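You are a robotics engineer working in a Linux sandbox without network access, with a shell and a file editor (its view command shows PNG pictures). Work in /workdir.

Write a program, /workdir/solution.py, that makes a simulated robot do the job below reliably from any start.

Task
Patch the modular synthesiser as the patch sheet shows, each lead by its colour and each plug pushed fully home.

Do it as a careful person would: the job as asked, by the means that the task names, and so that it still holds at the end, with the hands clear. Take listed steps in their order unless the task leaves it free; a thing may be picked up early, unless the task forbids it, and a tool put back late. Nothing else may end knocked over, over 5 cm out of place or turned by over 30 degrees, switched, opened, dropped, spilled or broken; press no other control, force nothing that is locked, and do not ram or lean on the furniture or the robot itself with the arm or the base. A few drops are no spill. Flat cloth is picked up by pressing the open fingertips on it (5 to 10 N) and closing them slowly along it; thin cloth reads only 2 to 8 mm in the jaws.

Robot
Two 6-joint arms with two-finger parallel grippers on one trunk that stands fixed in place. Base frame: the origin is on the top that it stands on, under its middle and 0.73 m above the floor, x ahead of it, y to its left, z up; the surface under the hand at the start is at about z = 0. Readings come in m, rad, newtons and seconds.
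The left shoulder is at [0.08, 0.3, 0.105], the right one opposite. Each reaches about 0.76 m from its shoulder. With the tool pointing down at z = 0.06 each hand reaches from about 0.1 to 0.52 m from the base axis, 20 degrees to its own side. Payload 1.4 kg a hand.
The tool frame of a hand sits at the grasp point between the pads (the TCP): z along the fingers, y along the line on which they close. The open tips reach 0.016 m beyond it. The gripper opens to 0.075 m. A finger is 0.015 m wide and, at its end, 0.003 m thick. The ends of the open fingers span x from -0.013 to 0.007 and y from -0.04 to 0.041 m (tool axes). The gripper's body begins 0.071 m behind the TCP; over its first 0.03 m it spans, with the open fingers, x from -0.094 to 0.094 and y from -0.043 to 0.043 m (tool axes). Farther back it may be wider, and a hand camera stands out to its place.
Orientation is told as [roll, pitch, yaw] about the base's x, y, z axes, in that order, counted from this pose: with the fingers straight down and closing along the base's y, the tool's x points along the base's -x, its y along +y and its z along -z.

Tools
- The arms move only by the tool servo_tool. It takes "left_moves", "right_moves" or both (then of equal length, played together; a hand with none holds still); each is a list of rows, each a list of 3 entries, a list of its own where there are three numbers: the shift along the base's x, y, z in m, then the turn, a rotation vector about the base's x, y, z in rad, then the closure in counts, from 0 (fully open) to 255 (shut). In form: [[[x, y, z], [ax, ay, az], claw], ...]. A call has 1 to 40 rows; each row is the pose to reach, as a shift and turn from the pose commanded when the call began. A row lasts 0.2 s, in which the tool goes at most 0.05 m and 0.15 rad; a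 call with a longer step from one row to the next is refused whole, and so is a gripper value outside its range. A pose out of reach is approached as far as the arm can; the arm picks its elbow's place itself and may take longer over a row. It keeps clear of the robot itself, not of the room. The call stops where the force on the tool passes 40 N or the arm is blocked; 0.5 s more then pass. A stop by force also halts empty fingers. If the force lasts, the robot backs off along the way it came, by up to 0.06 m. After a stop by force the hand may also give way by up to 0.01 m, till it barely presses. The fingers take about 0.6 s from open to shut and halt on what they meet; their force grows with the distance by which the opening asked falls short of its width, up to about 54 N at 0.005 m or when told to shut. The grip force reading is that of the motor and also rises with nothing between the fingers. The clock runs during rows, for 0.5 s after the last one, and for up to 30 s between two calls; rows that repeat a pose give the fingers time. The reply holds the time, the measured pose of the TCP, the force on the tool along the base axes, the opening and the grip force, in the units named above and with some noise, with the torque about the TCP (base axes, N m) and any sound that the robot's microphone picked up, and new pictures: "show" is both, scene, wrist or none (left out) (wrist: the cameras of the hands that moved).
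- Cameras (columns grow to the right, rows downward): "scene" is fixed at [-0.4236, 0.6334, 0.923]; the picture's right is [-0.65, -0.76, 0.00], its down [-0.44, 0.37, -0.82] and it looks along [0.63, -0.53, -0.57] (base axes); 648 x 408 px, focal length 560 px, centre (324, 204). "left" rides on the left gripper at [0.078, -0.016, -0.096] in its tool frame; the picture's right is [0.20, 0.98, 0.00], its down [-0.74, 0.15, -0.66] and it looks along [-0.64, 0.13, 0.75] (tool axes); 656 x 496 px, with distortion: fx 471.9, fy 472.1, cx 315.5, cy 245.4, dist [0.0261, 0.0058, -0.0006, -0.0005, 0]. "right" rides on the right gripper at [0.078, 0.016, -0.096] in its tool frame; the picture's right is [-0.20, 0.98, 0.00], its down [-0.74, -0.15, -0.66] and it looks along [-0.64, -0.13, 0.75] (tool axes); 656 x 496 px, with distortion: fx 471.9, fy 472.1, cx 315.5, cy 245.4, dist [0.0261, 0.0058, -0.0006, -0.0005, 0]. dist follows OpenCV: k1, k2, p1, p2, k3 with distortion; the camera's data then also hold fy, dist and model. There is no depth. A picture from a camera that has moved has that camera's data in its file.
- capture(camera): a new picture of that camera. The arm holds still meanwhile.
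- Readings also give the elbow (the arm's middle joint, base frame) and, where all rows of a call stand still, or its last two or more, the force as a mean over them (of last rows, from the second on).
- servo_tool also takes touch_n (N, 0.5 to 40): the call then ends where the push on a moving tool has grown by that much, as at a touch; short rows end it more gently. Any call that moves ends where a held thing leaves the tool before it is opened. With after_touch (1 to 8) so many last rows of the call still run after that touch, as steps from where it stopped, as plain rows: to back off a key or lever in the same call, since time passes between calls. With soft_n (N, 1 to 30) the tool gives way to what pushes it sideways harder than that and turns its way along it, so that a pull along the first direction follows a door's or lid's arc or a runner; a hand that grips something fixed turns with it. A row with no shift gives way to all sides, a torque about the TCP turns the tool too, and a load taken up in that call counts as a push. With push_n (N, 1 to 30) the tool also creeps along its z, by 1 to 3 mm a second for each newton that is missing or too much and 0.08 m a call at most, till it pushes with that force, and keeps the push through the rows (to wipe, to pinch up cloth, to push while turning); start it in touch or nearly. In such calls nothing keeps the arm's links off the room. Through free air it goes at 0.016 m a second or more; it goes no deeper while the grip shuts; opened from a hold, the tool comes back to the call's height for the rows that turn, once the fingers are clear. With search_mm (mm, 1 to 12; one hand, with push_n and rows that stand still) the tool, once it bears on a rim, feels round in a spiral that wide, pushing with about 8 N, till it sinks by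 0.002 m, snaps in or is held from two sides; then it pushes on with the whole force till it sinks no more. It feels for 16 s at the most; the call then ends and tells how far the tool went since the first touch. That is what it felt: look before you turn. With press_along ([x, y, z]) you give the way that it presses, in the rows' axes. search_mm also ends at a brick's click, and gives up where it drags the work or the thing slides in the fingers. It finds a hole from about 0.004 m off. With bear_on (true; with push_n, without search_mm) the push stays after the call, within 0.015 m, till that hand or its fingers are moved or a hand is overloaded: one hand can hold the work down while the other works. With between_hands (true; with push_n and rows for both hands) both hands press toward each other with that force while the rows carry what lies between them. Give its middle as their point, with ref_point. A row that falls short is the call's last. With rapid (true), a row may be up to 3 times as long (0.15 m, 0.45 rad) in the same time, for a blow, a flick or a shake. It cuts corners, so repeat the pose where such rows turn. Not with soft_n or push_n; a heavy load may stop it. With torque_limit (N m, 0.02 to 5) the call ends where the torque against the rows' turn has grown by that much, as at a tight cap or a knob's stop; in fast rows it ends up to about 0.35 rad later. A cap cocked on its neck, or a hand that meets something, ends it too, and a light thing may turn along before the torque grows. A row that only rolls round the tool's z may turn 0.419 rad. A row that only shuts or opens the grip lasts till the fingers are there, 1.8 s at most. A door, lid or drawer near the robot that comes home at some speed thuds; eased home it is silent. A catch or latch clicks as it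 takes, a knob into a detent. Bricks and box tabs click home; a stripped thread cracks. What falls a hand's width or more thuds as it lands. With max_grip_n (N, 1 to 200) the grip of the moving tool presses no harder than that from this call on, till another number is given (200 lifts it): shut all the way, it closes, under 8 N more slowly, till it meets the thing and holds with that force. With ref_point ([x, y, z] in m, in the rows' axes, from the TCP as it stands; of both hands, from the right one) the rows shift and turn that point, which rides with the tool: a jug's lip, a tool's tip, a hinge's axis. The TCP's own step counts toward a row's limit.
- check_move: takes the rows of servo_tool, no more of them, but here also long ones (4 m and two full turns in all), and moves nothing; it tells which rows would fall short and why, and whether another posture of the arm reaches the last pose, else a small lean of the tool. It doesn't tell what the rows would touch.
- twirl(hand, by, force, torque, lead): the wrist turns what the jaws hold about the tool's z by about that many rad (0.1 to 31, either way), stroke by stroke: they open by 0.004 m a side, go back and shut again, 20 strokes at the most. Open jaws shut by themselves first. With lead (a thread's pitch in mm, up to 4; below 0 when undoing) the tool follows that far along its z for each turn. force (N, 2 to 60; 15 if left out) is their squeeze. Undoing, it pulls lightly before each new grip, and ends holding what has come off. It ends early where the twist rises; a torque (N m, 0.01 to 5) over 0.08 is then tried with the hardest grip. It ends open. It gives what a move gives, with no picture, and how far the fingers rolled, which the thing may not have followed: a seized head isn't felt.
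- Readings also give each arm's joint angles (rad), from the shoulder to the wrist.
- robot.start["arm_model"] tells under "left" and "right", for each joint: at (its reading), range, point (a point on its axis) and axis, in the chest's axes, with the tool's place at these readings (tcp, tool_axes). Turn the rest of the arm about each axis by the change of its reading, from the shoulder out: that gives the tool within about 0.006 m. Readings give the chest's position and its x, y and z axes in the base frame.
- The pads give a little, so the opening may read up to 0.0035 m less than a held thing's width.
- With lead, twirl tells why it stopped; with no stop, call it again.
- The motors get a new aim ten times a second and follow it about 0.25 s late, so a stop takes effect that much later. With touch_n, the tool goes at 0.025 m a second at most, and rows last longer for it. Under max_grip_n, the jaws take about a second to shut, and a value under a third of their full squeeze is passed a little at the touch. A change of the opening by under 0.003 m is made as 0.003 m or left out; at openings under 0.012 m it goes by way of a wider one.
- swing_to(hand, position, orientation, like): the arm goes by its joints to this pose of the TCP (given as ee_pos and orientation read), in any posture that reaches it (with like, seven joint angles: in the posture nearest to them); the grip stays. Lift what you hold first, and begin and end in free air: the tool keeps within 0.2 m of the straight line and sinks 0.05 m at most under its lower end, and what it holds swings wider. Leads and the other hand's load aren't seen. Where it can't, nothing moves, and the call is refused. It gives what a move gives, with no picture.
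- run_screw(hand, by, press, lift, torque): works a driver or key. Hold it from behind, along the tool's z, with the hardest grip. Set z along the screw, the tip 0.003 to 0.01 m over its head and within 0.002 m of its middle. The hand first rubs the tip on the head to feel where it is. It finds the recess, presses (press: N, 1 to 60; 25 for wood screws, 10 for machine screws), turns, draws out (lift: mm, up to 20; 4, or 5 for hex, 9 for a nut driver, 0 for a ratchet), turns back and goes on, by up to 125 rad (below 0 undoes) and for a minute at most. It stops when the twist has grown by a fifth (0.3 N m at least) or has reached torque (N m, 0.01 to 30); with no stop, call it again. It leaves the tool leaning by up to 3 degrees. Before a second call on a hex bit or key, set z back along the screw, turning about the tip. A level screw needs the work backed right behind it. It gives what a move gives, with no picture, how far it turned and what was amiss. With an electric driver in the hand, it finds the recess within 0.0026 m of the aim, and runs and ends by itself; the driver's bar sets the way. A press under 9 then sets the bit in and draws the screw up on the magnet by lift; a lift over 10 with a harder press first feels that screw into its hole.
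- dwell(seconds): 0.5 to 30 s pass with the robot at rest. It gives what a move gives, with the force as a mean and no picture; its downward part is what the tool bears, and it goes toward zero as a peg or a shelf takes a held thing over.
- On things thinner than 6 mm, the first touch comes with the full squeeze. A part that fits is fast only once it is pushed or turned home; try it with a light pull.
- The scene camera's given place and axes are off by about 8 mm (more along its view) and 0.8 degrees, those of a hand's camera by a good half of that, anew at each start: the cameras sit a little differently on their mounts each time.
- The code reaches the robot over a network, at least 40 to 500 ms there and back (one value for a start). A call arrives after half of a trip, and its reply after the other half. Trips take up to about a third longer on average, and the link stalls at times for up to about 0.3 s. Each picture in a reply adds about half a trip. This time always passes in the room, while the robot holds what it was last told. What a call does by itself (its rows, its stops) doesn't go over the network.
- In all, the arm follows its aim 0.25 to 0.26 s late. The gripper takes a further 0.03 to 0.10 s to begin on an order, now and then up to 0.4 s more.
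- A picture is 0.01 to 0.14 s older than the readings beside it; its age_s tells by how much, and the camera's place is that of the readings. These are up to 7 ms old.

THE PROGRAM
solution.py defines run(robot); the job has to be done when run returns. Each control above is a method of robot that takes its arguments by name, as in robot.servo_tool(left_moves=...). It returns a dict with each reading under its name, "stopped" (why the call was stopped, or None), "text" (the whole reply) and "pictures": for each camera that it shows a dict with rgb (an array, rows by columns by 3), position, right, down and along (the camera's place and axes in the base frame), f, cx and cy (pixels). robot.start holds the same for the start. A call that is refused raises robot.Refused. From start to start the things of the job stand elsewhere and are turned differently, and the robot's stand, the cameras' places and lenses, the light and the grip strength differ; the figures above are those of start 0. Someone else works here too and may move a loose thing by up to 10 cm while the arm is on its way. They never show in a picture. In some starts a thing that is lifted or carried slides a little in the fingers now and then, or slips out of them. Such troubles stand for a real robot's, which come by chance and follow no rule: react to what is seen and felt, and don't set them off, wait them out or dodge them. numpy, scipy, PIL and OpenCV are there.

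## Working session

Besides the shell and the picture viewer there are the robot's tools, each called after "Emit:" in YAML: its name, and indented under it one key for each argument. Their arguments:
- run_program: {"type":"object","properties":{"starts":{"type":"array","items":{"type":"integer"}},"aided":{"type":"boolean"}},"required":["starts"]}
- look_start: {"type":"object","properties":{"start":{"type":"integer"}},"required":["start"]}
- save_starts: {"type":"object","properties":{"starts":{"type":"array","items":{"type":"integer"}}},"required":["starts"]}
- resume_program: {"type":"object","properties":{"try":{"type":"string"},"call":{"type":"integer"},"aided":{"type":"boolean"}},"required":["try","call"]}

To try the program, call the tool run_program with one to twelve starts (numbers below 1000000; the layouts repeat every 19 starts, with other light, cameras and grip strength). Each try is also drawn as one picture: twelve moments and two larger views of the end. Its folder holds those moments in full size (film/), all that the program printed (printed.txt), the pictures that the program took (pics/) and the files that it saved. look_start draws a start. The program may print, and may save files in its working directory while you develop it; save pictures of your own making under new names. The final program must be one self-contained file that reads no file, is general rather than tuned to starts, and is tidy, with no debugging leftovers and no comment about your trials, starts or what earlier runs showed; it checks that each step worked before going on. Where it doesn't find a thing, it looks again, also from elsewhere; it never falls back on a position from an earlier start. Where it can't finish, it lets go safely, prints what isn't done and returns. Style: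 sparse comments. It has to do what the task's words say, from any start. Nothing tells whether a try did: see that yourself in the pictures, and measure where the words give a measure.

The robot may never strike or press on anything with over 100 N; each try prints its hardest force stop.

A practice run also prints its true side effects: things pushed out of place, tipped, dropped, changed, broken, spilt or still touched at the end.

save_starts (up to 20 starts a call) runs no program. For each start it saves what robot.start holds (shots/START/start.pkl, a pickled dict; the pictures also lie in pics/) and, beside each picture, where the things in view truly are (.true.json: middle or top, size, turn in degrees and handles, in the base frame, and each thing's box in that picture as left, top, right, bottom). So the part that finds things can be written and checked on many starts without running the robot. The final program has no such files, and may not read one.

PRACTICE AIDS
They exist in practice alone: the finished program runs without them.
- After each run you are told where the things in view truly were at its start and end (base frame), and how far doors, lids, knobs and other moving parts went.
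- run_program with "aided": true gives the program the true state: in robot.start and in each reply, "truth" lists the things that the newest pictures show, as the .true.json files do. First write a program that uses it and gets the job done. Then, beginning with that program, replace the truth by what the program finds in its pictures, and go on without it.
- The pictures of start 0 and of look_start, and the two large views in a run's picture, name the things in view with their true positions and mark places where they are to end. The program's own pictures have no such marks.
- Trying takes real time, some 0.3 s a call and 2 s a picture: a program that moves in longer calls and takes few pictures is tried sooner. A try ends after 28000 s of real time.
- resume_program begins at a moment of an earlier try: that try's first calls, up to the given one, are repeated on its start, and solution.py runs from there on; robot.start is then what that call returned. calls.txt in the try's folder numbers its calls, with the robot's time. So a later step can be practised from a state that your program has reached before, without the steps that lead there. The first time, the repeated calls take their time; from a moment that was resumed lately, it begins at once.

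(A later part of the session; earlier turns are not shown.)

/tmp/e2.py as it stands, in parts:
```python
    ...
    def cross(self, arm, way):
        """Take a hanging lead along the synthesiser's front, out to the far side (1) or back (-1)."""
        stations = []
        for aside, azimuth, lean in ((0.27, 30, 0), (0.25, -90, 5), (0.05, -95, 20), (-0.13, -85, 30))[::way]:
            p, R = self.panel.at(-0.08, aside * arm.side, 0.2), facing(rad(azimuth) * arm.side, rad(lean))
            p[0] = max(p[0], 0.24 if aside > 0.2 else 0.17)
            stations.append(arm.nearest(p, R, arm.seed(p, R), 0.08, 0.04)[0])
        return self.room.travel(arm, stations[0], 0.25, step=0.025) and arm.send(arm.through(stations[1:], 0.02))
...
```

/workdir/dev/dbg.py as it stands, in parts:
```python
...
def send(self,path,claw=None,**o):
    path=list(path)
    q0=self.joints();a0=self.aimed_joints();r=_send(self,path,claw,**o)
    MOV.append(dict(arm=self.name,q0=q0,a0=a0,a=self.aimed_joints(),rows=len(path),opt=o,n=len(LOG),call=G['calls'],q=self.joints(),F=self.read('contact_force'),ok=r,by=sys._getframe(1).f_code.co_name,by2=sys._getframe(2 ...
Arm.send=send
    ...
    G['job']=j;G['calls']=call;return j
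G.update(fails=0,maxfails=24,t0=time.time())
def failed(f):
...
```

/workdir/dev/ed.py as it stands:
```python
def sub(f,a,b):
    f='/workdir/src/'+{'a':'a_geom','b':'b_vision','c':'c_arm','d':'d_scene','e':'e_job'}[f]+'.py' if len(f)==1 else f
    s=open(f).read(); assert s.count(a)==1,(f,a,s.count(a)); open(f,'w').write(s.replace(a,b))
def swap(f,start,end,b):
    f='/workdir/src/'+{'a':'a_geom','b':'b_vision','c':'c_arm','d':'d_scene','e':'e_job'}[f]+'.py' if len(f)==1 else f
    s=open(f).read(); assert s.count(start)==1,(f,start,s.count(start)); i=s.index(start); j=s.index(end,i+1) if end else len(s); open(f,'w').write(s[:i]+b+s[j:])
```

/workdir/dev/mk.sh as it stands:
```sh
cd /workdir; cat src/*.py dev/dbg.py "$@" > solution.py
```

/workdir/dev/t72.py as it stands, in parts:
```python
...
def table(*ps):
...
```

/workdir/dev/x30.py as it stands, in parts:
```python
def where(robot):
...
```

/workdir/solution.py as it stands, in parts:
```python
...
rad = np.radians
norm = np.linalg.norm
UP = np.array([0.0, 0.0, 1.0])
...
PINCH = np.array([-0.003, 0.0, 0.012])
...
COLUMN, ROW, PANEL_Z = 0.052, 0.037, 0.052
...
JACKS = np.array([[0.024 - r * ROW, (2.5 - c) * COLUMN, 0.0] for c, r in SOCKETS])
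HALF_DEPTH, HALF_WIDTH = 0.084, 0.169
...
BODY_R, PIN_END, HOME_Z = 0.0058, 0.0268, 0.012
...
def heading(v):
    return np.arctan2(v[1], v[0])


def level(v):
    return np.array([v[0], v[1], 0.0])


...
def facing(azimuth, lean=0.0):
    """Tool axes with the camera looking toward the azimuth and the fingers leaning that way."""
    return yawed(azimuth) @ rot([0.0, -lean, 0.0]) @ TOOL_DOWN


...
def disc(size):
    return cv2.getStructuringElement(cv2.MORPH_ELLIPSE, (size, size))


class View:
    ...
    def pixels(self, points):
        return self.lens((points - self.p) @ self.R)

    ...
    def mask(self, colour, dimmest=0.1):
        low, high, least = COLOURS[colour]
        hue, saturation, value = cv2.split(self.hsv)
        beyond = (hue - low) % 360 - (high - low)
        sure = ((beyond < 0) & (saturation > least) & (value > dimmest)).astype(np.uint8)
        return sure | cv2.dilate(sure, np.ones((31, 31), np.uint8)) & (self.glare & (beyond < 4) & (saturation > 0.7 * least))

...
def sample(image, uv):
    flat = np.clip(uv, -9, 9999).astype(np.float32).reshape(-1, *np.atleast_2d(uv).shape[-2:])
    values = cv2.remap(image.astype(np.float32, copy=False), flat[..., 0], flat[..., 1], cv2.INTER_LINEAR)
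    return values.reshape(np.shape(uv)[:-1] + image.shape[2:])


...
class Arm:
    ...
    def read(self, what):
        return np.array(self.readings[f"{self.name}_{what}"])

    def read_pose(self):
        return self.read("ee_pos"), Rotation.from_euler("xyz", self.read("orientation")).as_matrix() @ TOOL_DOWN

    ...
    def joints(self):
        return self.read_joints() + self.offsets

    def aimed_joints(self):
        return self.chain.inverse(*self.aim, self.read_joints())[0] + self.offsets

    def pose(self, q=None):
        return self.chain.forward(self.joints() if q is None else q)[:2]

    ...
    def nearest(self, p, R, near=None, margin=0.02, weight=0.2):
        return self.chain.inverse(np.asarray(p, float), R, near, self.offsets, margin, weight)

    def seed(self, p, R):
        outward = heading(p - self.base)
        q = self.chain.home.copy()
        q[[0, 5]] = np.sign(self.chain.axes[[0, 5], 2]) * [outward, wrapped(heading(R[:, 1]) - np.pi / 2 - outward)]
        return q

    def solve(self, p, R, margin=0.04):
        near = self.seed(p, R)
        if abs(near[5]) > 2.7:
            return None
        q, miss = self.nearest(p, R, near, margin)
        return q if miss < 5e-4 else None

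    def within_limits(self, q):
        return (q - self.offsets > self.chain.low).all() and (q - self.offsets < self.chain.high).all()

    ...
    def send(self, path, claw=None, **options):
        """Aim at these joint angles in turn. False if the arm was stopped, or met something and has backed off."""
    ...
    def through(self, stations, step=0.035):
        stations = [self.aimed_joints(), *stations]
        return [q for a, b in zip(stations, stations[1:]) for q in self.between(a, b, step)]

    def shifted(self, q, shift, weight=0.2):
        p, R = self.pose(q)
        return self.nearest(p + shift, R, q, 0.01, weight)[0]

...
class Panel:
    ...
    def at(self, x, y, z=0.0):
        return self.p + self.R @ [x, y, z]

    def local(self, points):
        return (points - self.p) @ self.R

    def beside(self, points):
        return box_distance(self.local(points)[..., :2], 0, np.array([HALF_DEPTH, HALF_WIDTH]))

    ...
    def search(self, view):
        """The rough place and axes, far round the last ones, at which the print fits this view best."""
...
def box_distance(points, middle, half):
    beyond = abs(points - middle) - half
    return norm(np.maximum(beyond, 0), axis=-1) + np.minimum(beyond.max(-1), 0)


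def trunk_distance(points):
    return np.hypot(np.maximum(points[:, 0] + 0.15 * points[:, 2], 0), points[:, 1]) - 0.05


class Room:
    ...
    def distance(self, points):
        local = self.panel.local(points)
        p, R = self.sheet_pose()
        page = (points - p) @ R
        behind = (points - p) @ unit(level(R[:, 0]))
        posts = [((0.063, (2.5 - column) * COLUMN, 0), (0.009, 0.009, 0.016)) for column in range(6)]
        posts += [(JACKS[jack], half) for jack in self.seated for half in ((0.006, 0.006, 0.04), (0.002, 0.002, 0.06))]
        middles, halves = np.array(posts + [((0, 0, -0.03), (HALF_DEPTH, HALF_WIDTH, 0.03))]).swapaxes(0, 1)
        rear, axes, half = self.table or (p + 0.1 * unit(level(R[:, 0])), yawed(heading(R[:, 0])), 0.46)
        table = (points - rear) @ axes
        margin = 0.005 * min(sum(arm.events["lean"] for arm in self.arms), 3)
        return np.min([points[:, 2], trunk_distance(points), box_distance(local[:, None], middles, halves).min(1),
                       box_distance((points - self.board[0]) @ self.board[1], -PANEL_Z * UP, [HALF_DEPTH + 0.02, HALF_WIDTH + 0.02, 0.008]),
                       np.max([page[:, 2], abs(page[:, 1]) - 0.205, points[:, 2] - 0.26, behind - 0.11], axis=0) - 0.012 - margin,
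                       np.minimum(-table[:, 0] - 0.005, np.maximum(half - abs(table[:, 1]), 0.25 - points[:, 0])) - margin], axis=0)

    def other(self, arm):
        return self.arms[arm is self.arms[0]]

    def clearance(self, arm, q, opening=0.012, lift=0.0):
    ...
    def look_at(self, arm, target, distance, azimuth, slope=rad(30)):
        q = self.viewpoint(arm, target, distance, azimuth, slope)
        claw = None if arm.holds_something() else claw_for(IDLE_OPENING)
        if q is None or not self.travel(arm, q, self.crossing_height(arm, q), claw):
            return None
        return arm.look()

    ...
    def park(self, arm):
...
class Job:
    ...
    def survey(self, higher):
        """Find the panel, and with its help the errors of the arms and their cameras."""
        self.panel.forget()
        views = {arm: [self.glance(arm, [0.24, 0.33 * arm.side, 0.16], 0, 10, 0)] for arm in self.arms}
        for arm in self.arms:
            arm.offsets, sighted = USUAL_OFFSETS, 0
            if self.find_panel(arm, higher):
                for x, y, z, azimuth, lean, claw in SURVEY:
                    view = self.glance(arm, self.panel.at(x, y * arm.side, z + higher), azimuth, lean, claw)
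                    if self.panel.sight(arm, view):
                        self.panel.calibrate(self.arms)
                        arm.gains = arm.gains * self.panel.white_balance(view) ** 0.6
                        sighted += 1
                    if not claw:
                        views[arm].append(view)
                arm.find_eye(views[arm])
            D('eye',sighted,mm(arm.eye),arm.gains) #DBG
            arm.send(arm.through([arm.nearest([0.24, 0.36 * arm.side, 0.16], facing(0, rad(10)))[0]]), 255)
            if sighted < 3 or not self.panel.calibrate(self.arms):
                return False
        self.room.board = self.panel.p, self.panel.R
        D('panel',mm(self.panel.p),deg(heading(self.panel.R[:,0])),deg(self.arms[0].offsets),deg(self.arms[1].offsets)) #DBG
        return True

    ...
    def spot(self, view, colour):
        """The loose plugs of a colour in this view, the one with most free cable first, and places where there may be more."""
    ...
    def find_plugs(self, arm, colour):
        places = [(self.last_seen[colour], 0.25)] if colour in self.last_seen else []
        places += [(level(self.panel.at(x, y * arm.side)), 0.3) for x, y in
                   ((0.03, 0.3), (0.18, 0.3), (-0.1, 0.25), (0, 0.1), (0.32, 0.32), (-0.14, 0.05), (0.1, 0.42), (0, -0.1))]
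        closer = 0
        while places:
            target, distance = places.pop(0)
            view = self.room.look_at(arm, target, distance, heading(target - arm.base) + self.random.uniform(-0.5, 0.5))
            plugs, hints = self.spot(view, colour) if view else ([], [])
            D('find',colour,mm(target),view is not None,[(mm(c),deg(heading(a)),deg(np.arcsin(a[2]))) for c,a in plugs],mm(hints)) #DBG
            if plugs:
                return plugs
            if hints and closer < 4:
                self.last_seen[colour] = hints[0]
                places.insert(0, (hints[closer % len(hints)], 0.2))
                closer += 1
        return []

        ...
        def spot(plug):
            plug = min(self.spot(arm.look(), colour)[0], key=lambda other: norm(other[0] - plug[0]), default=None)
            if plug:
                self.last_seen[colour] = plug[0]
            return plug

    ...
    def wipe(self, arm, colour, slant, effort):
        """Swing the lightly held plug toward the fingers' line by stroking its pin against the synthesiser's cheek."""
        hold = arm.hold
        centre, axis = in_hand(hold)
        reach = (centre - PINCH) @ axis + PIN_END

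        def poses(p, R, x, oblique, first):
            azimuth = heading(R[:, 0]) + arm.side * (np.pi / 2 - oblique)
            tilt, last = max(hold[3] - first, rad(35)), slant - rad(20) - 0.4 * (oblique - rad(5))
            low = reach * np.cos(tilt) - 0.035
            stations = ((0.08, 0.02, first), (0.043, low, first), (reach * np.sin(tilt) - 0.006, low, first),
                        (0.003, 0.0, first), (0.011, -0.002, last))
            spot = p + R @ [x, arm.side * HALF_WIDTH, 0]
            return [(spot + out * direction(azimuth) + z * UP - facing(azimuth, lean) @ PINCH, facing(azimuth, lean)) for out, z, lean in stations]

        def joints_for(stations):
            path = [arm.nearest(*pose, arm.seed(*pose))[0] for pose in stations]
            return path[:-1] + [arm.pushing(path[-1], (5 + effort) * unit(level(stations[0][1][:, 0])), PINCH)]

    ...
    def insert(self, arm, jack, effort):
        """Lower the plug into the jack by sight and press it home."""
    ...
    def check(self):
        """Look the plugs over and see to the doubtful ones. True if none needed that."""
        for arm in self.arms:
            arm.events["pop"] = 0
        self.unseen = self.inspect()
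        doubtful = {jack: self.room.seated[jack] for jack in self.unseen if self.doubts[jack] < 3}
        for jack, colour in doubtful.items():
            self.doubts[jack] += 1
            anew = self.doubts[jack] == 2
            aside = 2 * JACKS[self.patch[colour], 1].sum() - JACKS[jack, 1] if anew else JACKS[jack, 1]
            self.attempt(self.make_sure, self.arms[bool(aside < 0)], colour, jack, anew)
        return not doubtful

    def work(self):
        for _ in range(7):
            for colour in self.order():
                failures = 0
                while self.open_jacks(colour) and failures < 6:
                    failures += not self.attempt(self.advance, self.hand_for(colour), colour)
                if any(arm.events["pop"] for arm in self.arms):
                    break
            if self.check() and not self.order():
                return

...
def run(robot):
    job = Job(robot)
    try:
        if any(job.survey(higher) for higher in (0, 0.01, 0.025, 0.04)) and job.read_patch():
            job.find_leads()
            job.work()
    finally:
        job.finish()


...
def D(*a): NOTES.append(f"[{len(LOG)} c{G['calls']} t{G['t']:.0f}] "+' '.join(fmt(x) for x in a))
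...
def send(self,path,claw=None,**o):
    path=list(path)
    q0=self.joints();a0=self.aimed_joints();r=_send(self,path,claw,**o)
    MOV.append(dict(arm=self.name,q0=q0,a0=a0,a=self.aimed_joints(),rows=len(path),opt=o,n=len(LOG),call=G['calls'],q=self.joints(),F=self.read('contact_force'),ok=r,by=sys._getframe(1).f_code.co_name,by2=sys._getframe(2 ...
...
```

```bash
cd /workdir && grep -h "\] eye" runs/03[5-9]*/notes.txt runs/040*/notes.txt | grep -c "78\.  *-\?16\.  *-96\. "; grep -h "\] eye" runs/03[5-9]*/notes.txt runs/040*/notes.txt | wc -l; grep -h "\] eye" runs/040*/notes.txt | head -4; grep -l "ERROR\|Traceback" runs/0[34]*/notes.txt
python3 - <<'E'
import sys;sys.path.insert(0,'dev')
from ed import *
sub('e','''        reach = (centre - PINCH) @ axis + PIN_END

''','''        reach = (centre - PINCH) @ axis + PIN_END
        if reach > PIN_END + 0.013:
            # Held by its very end, it would fall.
            D('too far back') #DBG
            return False

''')
sub('e','''        return not doubtful

''','''        for arm in self.arms:
            self.room.park(arm)
        return not doubtful and not self.heard_plug_pop()

    def heard_plug_pop(self):
        return any(arm.events["pop"] for arm in self.arms)

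''')
sub('e','''                if any(arm.events["pop"] for arm in self.arms):
                    break''','''                if self.heard_plug_pop():
                    break''')
sub('e','''            job.work()
    finally:''','''            job.work()
    except (robot.Refused, ValueError, cv2.error) as error:
        print(f"The job broke off: {error}")
    finally:''')
E
cat > dev/fin.sh <<'E'
cd /workdir; cat src/*.py | grep -v '#DBG$' > solution.py
python3 - <<'P'
import ast,re,collections
s=open('solution.py').read();t=ast.parse(s)
words=collections.Counter(re.findall(r'[A-Za-z_]\w*',s))
names=set()
for n in ast.walk(t):
    if isinstance(n,(ast.FunctionDef,ast.ClassDef)): names.add(n.name)
    if isinstance(n,ast.Name) and isinstance(n.ctx,ast.Store): names.add(n.id)
    if isinstance(n,ast.Attribute) and isinstance(n.ctx,ast.Store): names.add(n.attr)
    if isinstance(n,ast.alias): names.add(n.asname or n.name)
print('once:',[n for n in names if words[n]<2])
for f in ast.walk(t):
    if isinstance(f,ast.FunctionDef):
        st={n.id for n in ast.walk(f) if isinstance(n,ast.Name) and isinstance(n.ctx,ast.Store)}|{a.arg for a in f.args.args}
        ld={n.id for n in ast.walk(f) if isinstance(n,ast.Name) and isinstance(n.ctx,ast.Load)}
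        if st-ld-{'_','self'}: print('unused',f.name,st-ld-{'_','self'})
import builtins
args={a.arg for f in ast.walk(t) if isinstance(f,(ast.FunctionDef,ast.Lambda)) for a in f.args.args+[x for x in (f.args.vararg,f.args.kwarg) if x]}
print('undefined:',{n.id for n in ast.walk(t) if isinstance(n,ast.Name)}-names-args-set(dir(builtins))-{'error'})
L=s.split('\n');print(len(L),'lines; longest',sorted((len(l),i+1) for i,l in enumerate(L))[-6:],'over120',sum(len(l)>120 for l in L))
print([l.strip() for l in L if re.search('dbg|DBG|truth|open\(',l)])
P
E
sh dev/fin.sh; grep -n "#" solution.py
```

```text
0
56
[9 c18 t27] eye 5 [ 72.1 -18.7 -95.1] [0.9398 0.9811 1.0891]
[15 c31 t52] eye 5 [ 77.6  10.7 -95.4] [0.9505 0.9827 1.0737]
[9 c18 t19] eye 5 [ 78.3 -16.  -96.5] [0.9617 0.9851 1.0574]
[15 c31 t37] eye 5 [ 72.6  12.9 -92.3] [0.9981 0.9785 1.0244]
runs/030_start27/notes.txt
runs/032_start27/notes.txt
runs/032_start40/notes.txt
runs/032_start7/notes.txt
runs/038_start64/notes.txt
runs/039_start64/notes.txt
once: ['run']
undefined: set()
1741 lines; longest [(141, 1634), (142, 665), (142, 1446), (145, 871), (147, 1474), (150, 524)] over120 50
[]
20:# In the tool's frame: a fingertip, where a plug is pinched, and a finger's sections (z, thickness, least x).
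25:# The panel's frame: x toward the knobs, y to the left, origin in the middle of its face.
32:# A plug, measured from the middle of its body toward its pin: body, tail and cable, as (place, radius) of their rims.
36:# Slants (degrees) at which a plug may be taken, with their costs, and where its middle lies once it is swung in.
41:# Poses over the panel from which each hand is calibrated: x, y toward its side, z, azimuth, lean and claw.
45:# Hue from, hue to (degrees) and least saturation.
477:                # It may be two plugs that lie against each other: try the blob's ends one by one.
661:            # A nearly straight arm takes longer to come to rest.
777:            # Foreshortened, the plug looks flatter than it is.
1267:        # The hand bears on the springy cable as it comes down, which may shove the plug away.
1281:            # The upper finger would pass over the plug unless the hand sinks while they close.
1291:            # Pinched at the very tips, it would work loose.
1464:            # Held by its very end, it would fall.
1560:                # The pin stands on the panel, which shows how far from the camera its end is.<stdin>:20: SyntaxWarning: invalid escape sequence '\('
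```

```bash
cd /workdir && for r in 030_start27 032_start27 032_start40 032_start7 038_start64 039_start64; do echo $r; grep -h "^[A-Za-z.]*Error\|^[A-Za-z_.]*Refused\|^StopIt" runs/$r/notes.txt | sort | uniq -c | cut -c1-160; done; awk 'length>120 && !/#DBG$/ {print FILENAME":"FNR": "$0}' src/*.py | sed 's/^src\/\(.\)[a-z_]*.py/\1/'
```

```text
030_start27
      1 IndexError: list index out of range
032_start27
      1 TypeError: object of type 'itertools.takewhile' has no len()
032_start40
      1 TypeError: object of type 'itertools.takewhile' has no len()
032_start7
      1 TypeError: object of type 'itertools.takewhile' has no len()
038_start64
      1 AttributeError: Can't get local object 'main.<locals>.<lambda>'
039_start64
      1 ValueError: x
a:34: PLUG = np.array([[(0.0128, BODY_R), (-0.0146, BODY_R)], [(-0.012, 0.0045), (-0.023, 0.0028)], [(-0.021, 0.002), (-0.045, 0.002)]])
a:103:     """Where a plug is to sit in the fingers (see in_hand). Held near its tail, it stays between them when it is swung in."""
b:67:         return sure | cv2.dilate(sure, np.ones((31, 31), np.uint8)) & (self.glare & (beyond < 4) & (saturation > 0.7 * least))
b:221:         self.mask = cv2.morphologyEx(view.mask(colour, dimmest), cv2.MORPH_OPEN, np.ones((2, 2), np.uint8), anchor=(0, 0))
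b:222:         self.mask = cv2.morphologyEx(view.mask(colour, dimmest) & cv2.dilate(self.mask, disc(5)), cv2.MORPH_CLOSE, disc(5))
b:371:     half = [(s, 1.75, 0, 0, 1, 1.0) for s in np.linspace(18, 24, 5)] + [(s, 1.75, 0, 0, 1, -0.7) for s in (27.5, 29, 30.5)]
b:373:     half += [(s, 5.8, 0, 0, 1, 0.6) for s in np.linspace(-13, 12, 12)] + [(s, 6.35 + 0.155 * s, 0, 0, 1, 0.5) for s in (-17.5, -19.5, -21.5)]
b:374:     half += [(s, r, np.sqrt(5.8 ** 2 - r ** 2), np.sign(s), 0, weight) for s, weight in ((-14.6, 0.8), (12.8, 1.0)) for r in np.linspace(2.4, 5.2, 5)]
b:388:     points = centre + along * axis + aside * across + toward * np.where(face_seen & (along > 0), -1, 1) * np.cross(across, axis)
b:407:         trials = np.vstack([best, np.repeat(best, 24, axis=0) + width * random.normal(size=(600, 5)) * random.random((600, 5))
c:107:             self.aim = self.read_pose() if reply["stopped"] or norm(force) < 8 else self.pose(self.pushing(self.read_joints(), -force, PINCH))
c:162:         return np.array([[[[x, way * (opening / 2 + y), z] for x, y in ((0.0065, 0), (0.0065, thick), (rear, 0.8 * thick), (rear, 0))]
c:183:         links = [points[4], points[4] - 0.03 * axes[4], *np.linspace(points[3], points[2], 5), *np.linspace(points[2], self.base, 5)]
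c:217:         coloured = sample(image[..., 3], view.pixels(p + (centre + np.outer([0, 0.004, 0.008, 0.02, 0.023], axis)) @ R.T))
d:68:         x = least_squares(residuals, np.r_[arms[0].offsets, arms[1].offsets, self.p[:2], heading(self.R[:, 0])], loss="soft_l1").x
d:89:             coarse, seen = (cv2.resize(image.astype(np.float32), None, fx=0.25, fy=0.25, interpolation=cv2.INTER_AREA) for image in (flat, seen))
d:90:             return np.clip(cv2.GaussianBlur(coarse, (0, 0), 0.8) - cv2.GaussianBlur(coarse, (0, 0), 4), -0.25, 0.25) * seen
d:120:             printed = np.pad(np.where(sharpness > 0, self.print, np.float32(1)) if reach < 10 else self.print, half, constant_values=1)
d:125:                                           printed[row:row + 2 * half + 1, column:column + 2 * half + 1], cv2.TM_CCOEFF_NORMED)
d:128:                     fine = [(c - a) / (2 * (2 * b - a - c) + 1e-9) for a, b, c in (score[i, j - 1:j + 2], score[i - 1:i + 2, j])]
d:180:         """Fit a rectangle to the wood on both sides of the sheet: the middle of its rear edge, its axes and its half width."""
d:190:             sums = np.array([np.histogram2d(ahead, side * aside, bins, weights=votes)[0].cumsum(0).cumsum(1) for side in (1, -1)])
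d:210:                        box_distance((points - self.board[0]) @ self.board[1], -PANEL_Z * UP, [HALF_DEPTH + 0.02, HALF_WIDTH + 0.02, 0.008]),
d:211:                        np.max([page[:, 2], abs(page[:, 1]) - 0.205, points[:, 2] - 0.26, behind - 0.11], axis=0) - 0.012 - margin,
d:212:                        np.minimum(-table[:, 0] - 0.005, np.maximum(half - abs(table[:, 1]), 0.25 - points[:, 0])) - margin], axis=0)
d:239:             path = arm.through([q for q in (stations[0], middle, stations[1]) if min(norm(q - start), norm(q - goal)) > 0.02] + [goal], step)
d:252:         """Joint angles from which the camera sees the target, if it can toward that azimuth and that far from straight down."""
d:255:             return (turn / 50) ** 2 + ((lean + 25 - np.degrees(slope)) / 22) ** 2 + 6 * np.log(zoom) ** 2 + 20 * abs(aside)
d:263:             if p[2] < (0.06 if self.panel.beside(p) > 0.05 else 0.17 if self.seated else 0.11) or norm(level(p - arm.base)) < 0.13:
e:56:         for x, y, distance in ((0, 0.07, 0.23), (0, -0.03, 0.27), (-0.08, 0.08, 0.27), (0.07, 0.03, 0.3), (0, 0.16, 0.3)):
e:87:         """The loose plugs of a colour in this view, the one with most free cable first, and places where there may be more."""
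e:116:                         self.last_seen.update({colour: centre for colour in self.patch for centre, _ in self.spot(view, colour)[0]})
e:132:                    ((0.03, 0.3), (0.18, 0.3), (-0.1, 0.25), (0, 0.1), (0.32, 0.32), (-0.14, 0.05), (0.1, 0.42), (0, -0.1))]
e:207:             if arm.events["lean"] > leans or self.room.clearance(arm, arm.shifted(arm.joints(), shift), lift=0.012) < -0.006:
e:216:             if not plug or norm(off) > 0.045 or (-0.005 < off @ plug[1] < 0.0035 and abs(level(off) @ R[:, 1]) < play and off[2] > -0.004):
e:266:         for point in sorted(points[::40], key=lambda point: abs(norm(point - target) - self.random.uniform(0.04, 0.08)))[:30]:
e:315:         path = arm.through([self.room.raised(arm, arm.aimed_joints(), 0.17), arm.nearest(p, R, arm.seed(p, R))[0]], 0.015)
e:339:         """Get hold of the lead: by a loose plug or, where that fails again and again, by its cable or its seated plug."""
e:395:         arm.send(arm.through([arm.shifted(arm.aimed_joints(), height * UP, weight) for height, weight in ((0.04, 0.2), (0.09, 0.02))], 0.015))
e:424:             return [(spot + out * direction(azimuth) + z * UP - facing(azimuth, lean) @ PINCH, facing(azimuth, lean)) for out, z, lean in stations]
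e:433:             return all(q is not None for q in qs) and self.room.clearance(arm, qs[0]) > 0 and arm.within_limits(joints_for(stations)[-1])
e:440:         found = way and self.room.travel(arm, arm.nearest(p, R, arm.seed(p, R))[0], 0.12, step=0.025) and self.panel.confirm(arm.look())
e:449:         arm.send(arm.through([arm.shifted(arm.joints(), 0.08 * arm.side * self.panel.R[:, 1] + 0.016 * UP)], 0.015), max_grip_n=200)
e:470:                 found.append((0.7 * abs(azimuth - rad(30) * arm.side) + 400 * max(0.008 - room, -trunk, 0) + 200 * max(0.008 - sight, 0), R))
e:477:         arm.send(arm.through([arm.shifted(q, self.panel.R @ np.minimum(shift, [0.015, 1, 1])) for shift in shifts], 0.01))
e:484:         low = trailing and not any(JACKS[other, 0] == x and arm.side * (JACKS[other, 1] - y) > 0 for other in self.room.seated)
e:571:             slants = (slant for slant in rad([26, 32, 38, 44]) if self.approaches(arm, jack, np.r_[WIPED, slant - rad(3), 0]))
e:596:         return sorted(filter(self.open_jacks, self.patch), key=lambda colour: (-JACKS[self.patch[colour], 0].min(), min(self.patch[colour])))
e:632:         """Note which jacks are seen empty and which with their plug fully home. Gives the plugs that are seen neither way."""
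e:639:             view = self.room.look_at(arm, self.panel.at(*JACKS[nearest].mean(0)), 0.25, rad(azimuths[turn]) * arm.side, rad(42))
```

```bash
cd /workdir && grep -B8 "^IndexError" runs/030_start27/notes.txt | cut -c1-150; rm -rf /tmp/src_040; cp -r src /tmp/src_040; grep -n "send(.*through(" src/*.py | sed 's/^src\/\(.\)[a-z_]*.py/\1/; s/:  */: /' | cut -c1-170; grep -n "seed(" src/*.py | sed 's/^src\/\(.\)[a-z_]*.py/\1/; s/:  */: /' | cut -c1-170
```

```text
[20 c75 t131] Traceback (most recent call last):
  File "solution.py", line 1754, in run
    try: main(Counting(robot))
         ~~~~^^^^^^^^^^^^^^^^^
  File "solution.py", line 1762, in main
    m=[m for m in M if m['call']==c][0]
      ~~~~~~~~~~~~~~~~~~~~~~~~~~~~~~^^^
IndexError: list index out of range
c:135: return self.send(self.through([self.shifted(self.aimed_joints(), shift)], step))
c:138: return self.send(self.through([self.nearest(target - R @ point, R, self.aimed_joints(), 0.01, 0.05)[0]], step))
d:291: arm.send(arm.through([arm.shifted(arm.joints(), [0, 0.04 * arm.side, 0.02], weight=0.02)], 0.015))
e:18: arm.send(arm.through([q]), claw)
e:48: arm.send(arm.through([arm.nearest([0.24, 0.36 * arm.side, 0.16], facing(0, rad(10)))[0]]), 255)
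e:209: arm.send(arm.through([above], 0.015))
e:329: arm.send(arm.through([arm.shifted(arm.joints(), 0.022 * UP)], 0.008))
e:332: arm.send(arm.through([arm.pushing(arm.joints(), force * UP, middle)], 0.006))
e:335: arm.send(arm.through([arm.shifted(arm.joints(), 0.025 * free * UP)], 0.01))
e:367: done = arm.send(takewhile(lambda q: self.room.clearance(arm, q) > -0.01, arm.through(stations, 0.02)))
e:395: arm.send(arm.through([arm.shifted(arm.aimed_joints(), height * UP, weight) for height, weight in ((0.04, 0.2), (0.09, 0.02))], 0.015))
e:445: if arm.send(arm.through([self.room.raised(arm, path[0], 0.15), *path[:2]], 0.025)):
e:447: arm.send(arm.through(path[2:], 0.005))
e:449: arm.send(arm.through([arm.shifted(arm.joints(), 0.08 * arm.side * self.panel.R[:, 1] + 0.016 * UP)], 0.015), max_grip_n=200)
e:477: arm.send(arm.through([arm.shifted(q, self.panel.R @ np.minimum(shift, [0.015, 1, 1])) for shift in shifts], 0.01))
e:516: arm.send(arm.through([arm.pushing(arm.joints(), -push * axes[:, 2], tip)], 0.006))
e:536: arm.send(arm.through([arm.pushing(arm.joints() + arm.drag, -push * axes[:, 2], tip)], 0.006))
e:547: arm.send(arm.through([arm.pushing(arm.joints(), force * way, tip)], 0.008))
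e:549: arm.send(arm.through([arm.shifted(arm.joints(), 0.004 * UP)], 0.015))
c:52: def seed(self, p, R):
c:59: near = self.seed(p, R)
e:176: q = arm.nearest(p, R, arm.seed(p, R))[0]
e:283: arrived = self.room.travel(arm, arm.nearest(p, R, arm.seed(p, R))[0], 0.18, claw_for(0.02))
e:315: path = arm.through([self.room.raised(arm, arm.aimed_joints(), 0.17), arm.nearest(p, R, arm.seed(p, R))[0]], 0.015)
e:366: stations.append(arm.nearest(p, R, arm.seed(p, R), 0.12, 0.01)[0])
e:401: q = arm.nearest(p, R, arm.seed(p, R))[0]
e:427: path = [arm.nearest(*pose, arm.seed(*pose))[0] for pose in stations]
e:440: found = way and self.room.travel(arm, arm.nearest(p, R, arm.seed(p, R))[0], 0.12, step=0.025) and self.panel.confirm(arm.look())
e:487: if not self.room.travel(arm, arm.nearest(p, R, arm.seed(p, R))[0], p[2] if low else 0.165, step=0.025):
```

```bash
cd /workdir && cat > /tmp/tidy.py <<'E'
import sys,re,glob,ast;sys.path.insert(0,'dev')
from ed import *
# mechanical helpers
for f in glob.glob('src/*.py'):
    s=open(f).read()
    s=s.replace('arm.nearest(p, R, arm.seed(p, R))[0]','arm.posture(p, R)').replace('arm.nearest(*pose, arm.seed(*pose))[0]','arm.posture(*pose)')
    while True:
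        m=re.search(r'(arm|self)\.send\(\1\.through\(',s)
        if not m: break
        i=m.end();d=1
        while d: d+={'(':1,')':-1}.get(s[i],0);i+=1
        j=i;d=1
        while d: d+={'(':1,')':-1}.get(s[j],0);j+=1
        rest=s[i:j-1]
        if rest and '=' not in rest: rest=', claw='+rest[2:]
        s=s[:m.start()]+m[1]+'.move('+s[m.end():i-1]+rest+')'+s[j:]
    open(f,'w').write(s)
sub('c','''    def solve(self, p, R''','''    def posture(self, p, R):
        return self.nearest(p, R, self.seed(p, R))[0]

    def solve(self, p, R''')
sub('c','''    def shifted(self, q''','''    def move(self, stations, step=0.035, **options):
        return self.send(self.through(stations, step), **options)

    def shifted(self, q''')
sub('a','''(-0.0146, BODY_R)], [(-0.012, 0.0045), (-0.023, 0.0028)], [''','''(-0.0146, BODY_R)],
                 [(-0.012, 0.0045), (-0.023, 0.0028)],
                 [''')
sub('a','''(see in_hand). Held near its tail, it stays between them when it is swung in.''','''(see in_hand): near its tail, so that it stays there when swung in.''')
sub('b','''        return sure | cv2.dilate(sure, np.ones((31, 31), np.uint8)) & (self.glare & (beyond < 4) & (saturation > 0.7 * least))''',
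'''        washed_out = self.glare & (beyond < 4) & (saturation > 0.7 * least)
        return sure | cv2.dilate(sure, np.ones((31, 31), np.uint8)) & washed_out''')
sub('b','''        self.mask = cv2.morphologyEx(view.mask(colour, dimmest), cv2.MORPH_OPEN, np.ones((2, 2), np.uint8), anchor=(0, 0))
        self.mask = cv2.morphologyEx(view.mask(colour, dimmest) & cv2.dilate(self.mask, disc(5)), cv2.MORPH_CLOSE, disc(5))''',
'''        raw = view.mask(colour, dimmest)
        solid = cv2.morphologyEx(raw, cv2.MORPH_OPEN, np.ones((2, 2), np.uint8), anchor=(0, 0))
        self.mask = cv2.morphologyEx(raw & cv2.dilate(solid, disc(5)), cv2.MORPH_CLOSE, disc(5))''')
sub('b','''np.linspace(18, 24, 5)] + [''','''np.linspace(18, 24, 5)]
    half += [''')
sub('b','''np.linspace(-13, 12, 12)] + [''','''np.linspace(-13, 12, 12)]
    half += [''')
sub('b','''np.sign(s), 0, weight) for s''','''np.sign(s), 0, weight)
             for s''')
sub('b','''    points = centre + along * axis + aside * across + toward * np.where(face_seen & (along > 0), -1, 1) * np.cross(across, axis)''',
'''    bulge = toward * np.where(face_seen & (along > 0), -1, 1)
    points = centre + along * axis + aside * across + bulge * np.cross(across, axis)''')
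sub('b','''        trials = np.vstack([best, np.repeat(best, 24, axis=0) + width * random.normal(size=(600, 5)) * random.random((600, 5))
                            + 0.7 * (random.choice(best, 600) - random.choice(best, 600)) * (width < 0.3)])''',
'''        scatter = width * random.normal(size=(600, 5)) * random.random((600, 5))
        blend = 0.7 * (random.choice(best, 600) - random.choice(best, 600)) * (width < 0.3)
        trials = np.vstack([best, np.repeat(best, 24, axis=0) + scatter + blend])''')
sub('c','''            self.aim = self.read_pose() if reply["stopped"] or norm(force) < 8 else self.pose(''','''            relaxed = reply["stopped"] or norm(force) < 8
            self.aim = self.read_pose() if relaxed else self.pose(''')
sub('c','''(opening / 2 + y), z] for x, y in''','''(opening / 2 + y), z]
                           for x, y in''')
sub('c','''0.03 * axes[4], *np''','''0.03 * axes[4],
                 *np''')
sub('c','''        coloured = sample(image[..., 3], view.pixels(p + (centre + np.outer([0, 0.004, 0.008, 0.02, 0.023], axis)) @ R.T))''',
'''        body_and_pin = centre + np.outer([0, 0.004, 0.008, 0.02, 0.023], axis)
        coloured = sample(image[..., 3], view.pixels(p + body_and_pin @ R.T))''')
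sub('d','''        x = least_squares(residuals, np.r_[arms[0].offsets, arms[1].offsets, self.p[:2], heading(self.R[:, 0])], loss''',
'''        guess = np.r_[arms[0].offsets, arms[1].offsets, self.p[:2], heading(self.R[:, 0])]
        x = least_squares(residuals, guess, loss''')
sub('d','''cv2.INTER_AREA) for image in''','''cv2.INTER_AREA)
                            for image in''')
sub('d','''            return np.clip(cv2.GaussianBlur(coarse, (0, 0), 0.8) - cv2.GaussianBlur(coarse, (0, 0), 4), -0.25, 0.25) * seen''',
'''            detail = cv2.GaussianBlur(coarse, (0, 0), 0.8) - cv2.GaussianBlur(coarse, (0, 0), 4)
            return np.clip(detail, -0.25, 0.25) * seen''')
sub('d','''            printed = np.pad(np.where(sharpness > 0, self.print, np.float32(1)) if reach < 10 else self.print, half, constant_values=1)''',
'''            printed = np.where(sharpness > 0, self.print, np.float32(1)) if reach < 10 else self.print
            printed = np.pad(printed, half, constant_values=1)''')
sub('d','''column + 2 * half + 1], cv2.TM''','''column + 2 * half + 1],
                                          cv2.TM''')
sub('d','''+ 1e-9) for a, b, c in''','''+ 1e-9)
                            for a, b, c in''')
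sub('d','''Fit a rectangle to the wood on both sides of the sheet: the middle of its rear edge, its axes and its half width.''','''Fit a rectangle to the wood beside the sheet: the middle of its rear edge, its axes and its half width.''')
sub('d','''.cumsum(0).cumsum(1) for side''','''.cumsum(0).cumsum(1)
                             for side''')
swap('d','''        return np.min([points[:, 2], trunk''','''    def other(''','''        case = box_distance(local[:, None], middles, halves).min(1)
        board = box_distance((points - self.board[0]) @ self.board[1], -PANEL_Z * UP,
                             [HALF_DEPTH + 0.02, HALF_WIDTH + 0.02, 0.008])
        stand = np.max([page[:, 2], abs(page[:, 1]) - 0.205, points[:, 2] - 0.26, behind - 0.11], axis=0) - 0.012
        edges = np.minimum(-table[:, 0] - 0.005, np.maximum(half - abs(table[:, 1]), 0.25 - points[:, 0]))
        return np.min([points[:, 2], trunk_distance(points), case, board, stand - margin, edges - margin], axis=0)

''')
sub('d','''            path = arm.through([q for q in (stations[0], middle, stations[1]) if min(norm(q - start), norm(q - goal)) > 0.02] + [goal], step)''',
'''            way = [q for q in (stations[0], middle, stations[1]) if min(norm(q - start), norm(q - goal)) > 0.02]
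            path = arm.through(way + [goal], step)''')
sub('d','''Joint angles from which the camera sees the target, if it can toward that azimuth and that far from straight down.''','''Joint angles from which the camera sees the target, at best toward that azimuth and that far off plumb.''')
sub('d','''            return (turn / 50) ** 2 + ((lean + 25 - np.degrees(slope)) / 22) ** 2 + 6''','''            tilt = lean + 25 - np.degrees(slope)
            return (turn / 50) ** 2 + (tilt / 22) ** 2 + 6''')
sub('d','''            if p[2] < (0.06 if self.panel.beside(p) > 0.05 else 0.17 if self.seated else 0.11) or''','''            lowest = 0.06 if self.panel.beside(p) > 0.05 else 0.17 if self.seated else 0.11
            if p[2] < lowest or''')
sub('e','''        for x, y, distance in ((0, 0.07, 0.23), (0, -0.03, 0.27), (-0.08, 0.08, 0.27), (0.07, 0.03, 0.3), (0, 0.16, 0.3)):''',
'''        places = (0, 0.07, 0.23), (0, -0.03, 0.27), (-0.08, 0.08, 0.27), (0.07, 0.03, 0.3), (0, 0.16, 0.3)
        for x, y, distance in places:''')
sub('e','''The loose plugs of a colour in this view, the one with most free cable first, and places where there may be more.''','''The loose plugs of a colour in this view, the one with most free cable first, and where there may be more.''')
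sub('e','''                        self.last_seen.update({colour: centre for colour in self.patch for centre, _ in self.spot(view, colour)[0]})''',
'''                        for colour in self.patch:
                            self.last_seen.update({colour: centre for centre, _ in self.spot(view, colour)[0]})''')
sub('e','''        places += [(level(self.panel.at(x, y * arm.side)), 0.3) for x, y in
                   ((0.03, 0.3), (0.18, 0.3), (-0.1, 0.25), (0, 0.1), (0.32, 0.32), (-0.14, 0.05), (0.1, 0.42), (0, -0.1))]''',
'''        places += [(level(self.panel.at(x, y * arm.side)), 0.3) for x, y in SEARCH]''')
sub('a','''# Hue from''','''# Places round the panel at which a hand looks for a plug: x and y toward its side.
SEARCH = (0.03, 0.3), (0.18, 0.3), (-0.1, 0.25), (0, 0.1), (0.32, 0.32), (-0.14, 0.05), (0.1, 0.42), (0, -0.1)

# Hue from''')
sub('e','''            if arm.events["lean"] > leans or self.room.clearance(arm, arm.shifted(arm.joints(), shift), lift=0.012) < -0.006:''',
'''            room = self.room.clearance(arm, arm.shifted(arm.joints(), shift), lift=0.012)
            if arm.events["lean"] > leans or room < -0.006:''')
sub('e','''            if not plug or norm(off) > 0.045 or (-0.005 < off @ plug[1] < 0.0035 and abs(level(off) @ R[:, 1]) < play and off[2] > -0.004):''',
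'''            if not plug or norm(off) > 0.045:
                break
            if -0.005 < off @ plug[1] < 0.0035 and abs(level(off) @ R[:, 1]) < play and off[2] > -0.004:''')
sub('e','''        for point in sorted(points[::40], key=lambda point: abs(norm(point - target) - self.random.uniform(0.04, 0.08)))[:30]:''',
'''        places = sorted(points[::40], key=lambda point: abs(norm(point - target) - self.random.uniform(0.04, 0.08)))
        for point in places[:30]:''')
sub('e','''where that fails again and again, by its cable or its seated plug.''','''where that keeps failing, by its cable or its seated plug.''')
sub('e','''        arm.move([arm.shifted(arm.aimed_joints(), height * UP, weight) for height, weight in ((0.04, 0.2), (0.09, 0.02))], 0.015)''',
'''        q = arm.aimed_joints()
        arm.move([arm.shifted(q, 0.04 * UP), arm.shifted(q, 0.09 * UP, weight=0.02)], 0.015)''')
sub('e','''facing(azimuth, lean)) for out, z''','''facing(azimuth, lean))
                    for out, z''')
sub('e','''            return all(q is not None for q in qs) and self.room.clearance(arm, qs[0]) > 0 and arm.within_limits(joints_for(stations)[-1])''',
'''            clear = all(q is not None for q in qs) and self.room.clearance(arm, qs[0]) > 0
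            return clear and arm.within_limits(joints_for(stations)[-1])''')
sub('e','''        arm.move([arm.shifted(arm.joints(), 0.08 * arm.side * self.panel.R[:, 1] + 0.016 * UP)], 0.015''','''        away = 0.08 * arm.side * self.panel.R[:, 1] + 0.016 * UP
        arm.move([arm.shifted(arm.joints(), away)], 0.015''')
sub('e','''                found.append((0.7 * abs(azimuth - rad(30) * arm.side) + 400 * max(0.008 - room, -trunk, 0) + 200 * max(0.008 - sight, 0), R))''',
'''                cramped = 400 * max(0.008 - room, -trunk, 0) + 200 * max(0.008 - sight, 0)
                found.append((0.7 * abs(azimuth - rad(30) * arm.side) + cramped, R))''')
sub('e','''        low = trailing and not any(JACKS[other, 0] == x and arm.side * (JACKS[other, 1] - y) > 0 for other in self.room.seated)''',
'''        barred = any(JACKS[other, 0] == x and arm.side * (JACKS[other, 1] - y) > 0 for other in self.room.seated)
        low = trailing and not barred''')
sub('e','''rad([26, 32, 38, 44]) if self''','''rad([26, 32, 38, 44])
                      if self''')
sub('e','''self.patch), key=lambda colour''','''self.patch),
                      key=lambda colour''')
sub('e','''Note which jacks are seen empty and which with their plug fully home. Gives the plugs that are seen neither way.''','''Note which jacks are seen empty and which with their plug fully home. Gives the plugs seen neither way.''')
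sub('e','''            view = self.room.look_at(arm, self.panel.at(*JACKS[nearest].mean(0)), 0.25''','''            middle = self.panel.at(*JACKS[nearest].mean(0))
            view = self.room.look_at(arm, middle, 0.25''')
E
python3 /tmp/tidy.py; sed -i 's/re.search(.dbg|DBG|truth|open\\(./re.search(r"dbg|DBG|truth|open\\("/' dev/fin.sh; sh dev/fin.sh; grep -n "\.move(" solution.py | sed 's/:  */: /'; awk 'length>120' solution.py
```

```text
once: ['run']
undefined: set()
1789 lines; longest [(119, 1202), (119, 1407), (119, 1499), (120, 265), (120, 1188), (120, 1236)] over120 0
[]
712: return self.move([self.shifted(self.aimed_joints(), shift)], step)
715: return self.move([self.nearest(target - R @ point, R, self.aimed_joints(), 0.01, 0.05)[0]], step)
1104: arm.move([arm.shifted(arm.joints(), [0, 0.04 * arm.side, 0.02], weight=0.02)], 0.015)
1122: arm.move([q], claw=claw)
1151: arm.move([arm.nearest([0.24, 0.36 * arm.side, 0.16], facing(0, rad(10)))[0]], claw=255)
1307: arm.move([above], 0.015)
1422: arm.move([arm.shifted(arm.joints(), 0.022 * UP)], 0.008)
1425: arm.move([arm.pushing(arm.joints(), force * UP, middle)], 0.006)
1427: arm.move([arm.shifted(arm.joints(), 0.025 * free * UP)], 0.01)
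1486: arm.move([arm.shifted(q, 0.04 * UP), arm.shifted(q, 0.09 * UP, weight=0.02)], 0.015)
1536: if arm.move([self.room.raised(arm, path[0], 0.15), *path[:2]], 0.025):
1538: arm.move(path[2:], 0.005)
1540: arm.move([arm.shifted(arm.joints(), away)], 0.015, max_grip_n=200)
1569: arm.move([arm.shifted(q, self.panel.R @ np.minimum(shift, [0.015, 1, 1])) for shift in shifts], 0.01)
1603: arm.move([arm.pushing(arm.joints(), -push * axes[:, 2], tip)], 0.006)
1621: arm.move([arm.pushing(arm.joints() + arm.drag, -push * axes[:, 2], tip)], 0.006)
1632: arm.move([arm.pushing(arm.joints(), force * way, tip)], 0.008)
1633: arm.move([arm.shifted(arm.joints(), 0.004 * UP)], 0.015)
```

```bash
cd /workdir && cp solution.py /tmp/final_041.py && sed -i 's/maxfails=24/maxfails=50/' dev/dbg.py && sed -i "s/by=sys._getframe(1).f_code.co_name,by2=sys._getframe(2).f_code.co_name/by=sys._getframe(1+(sys._getframe(1).f_code.co_name=='move')).f_code.co_name,by2=sys._getframe(2+(sys._getframe(1).f_code.co_name=='move')).f_code.co_name/" dev/dbg.py && sh dev/mk.sh && python3 -c "import ast;ast.parse(open('solution.py').read())" && df -h /workdir | tail -1
```

```text
/dev/vda        252G  9.6G   72G  12% /
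```

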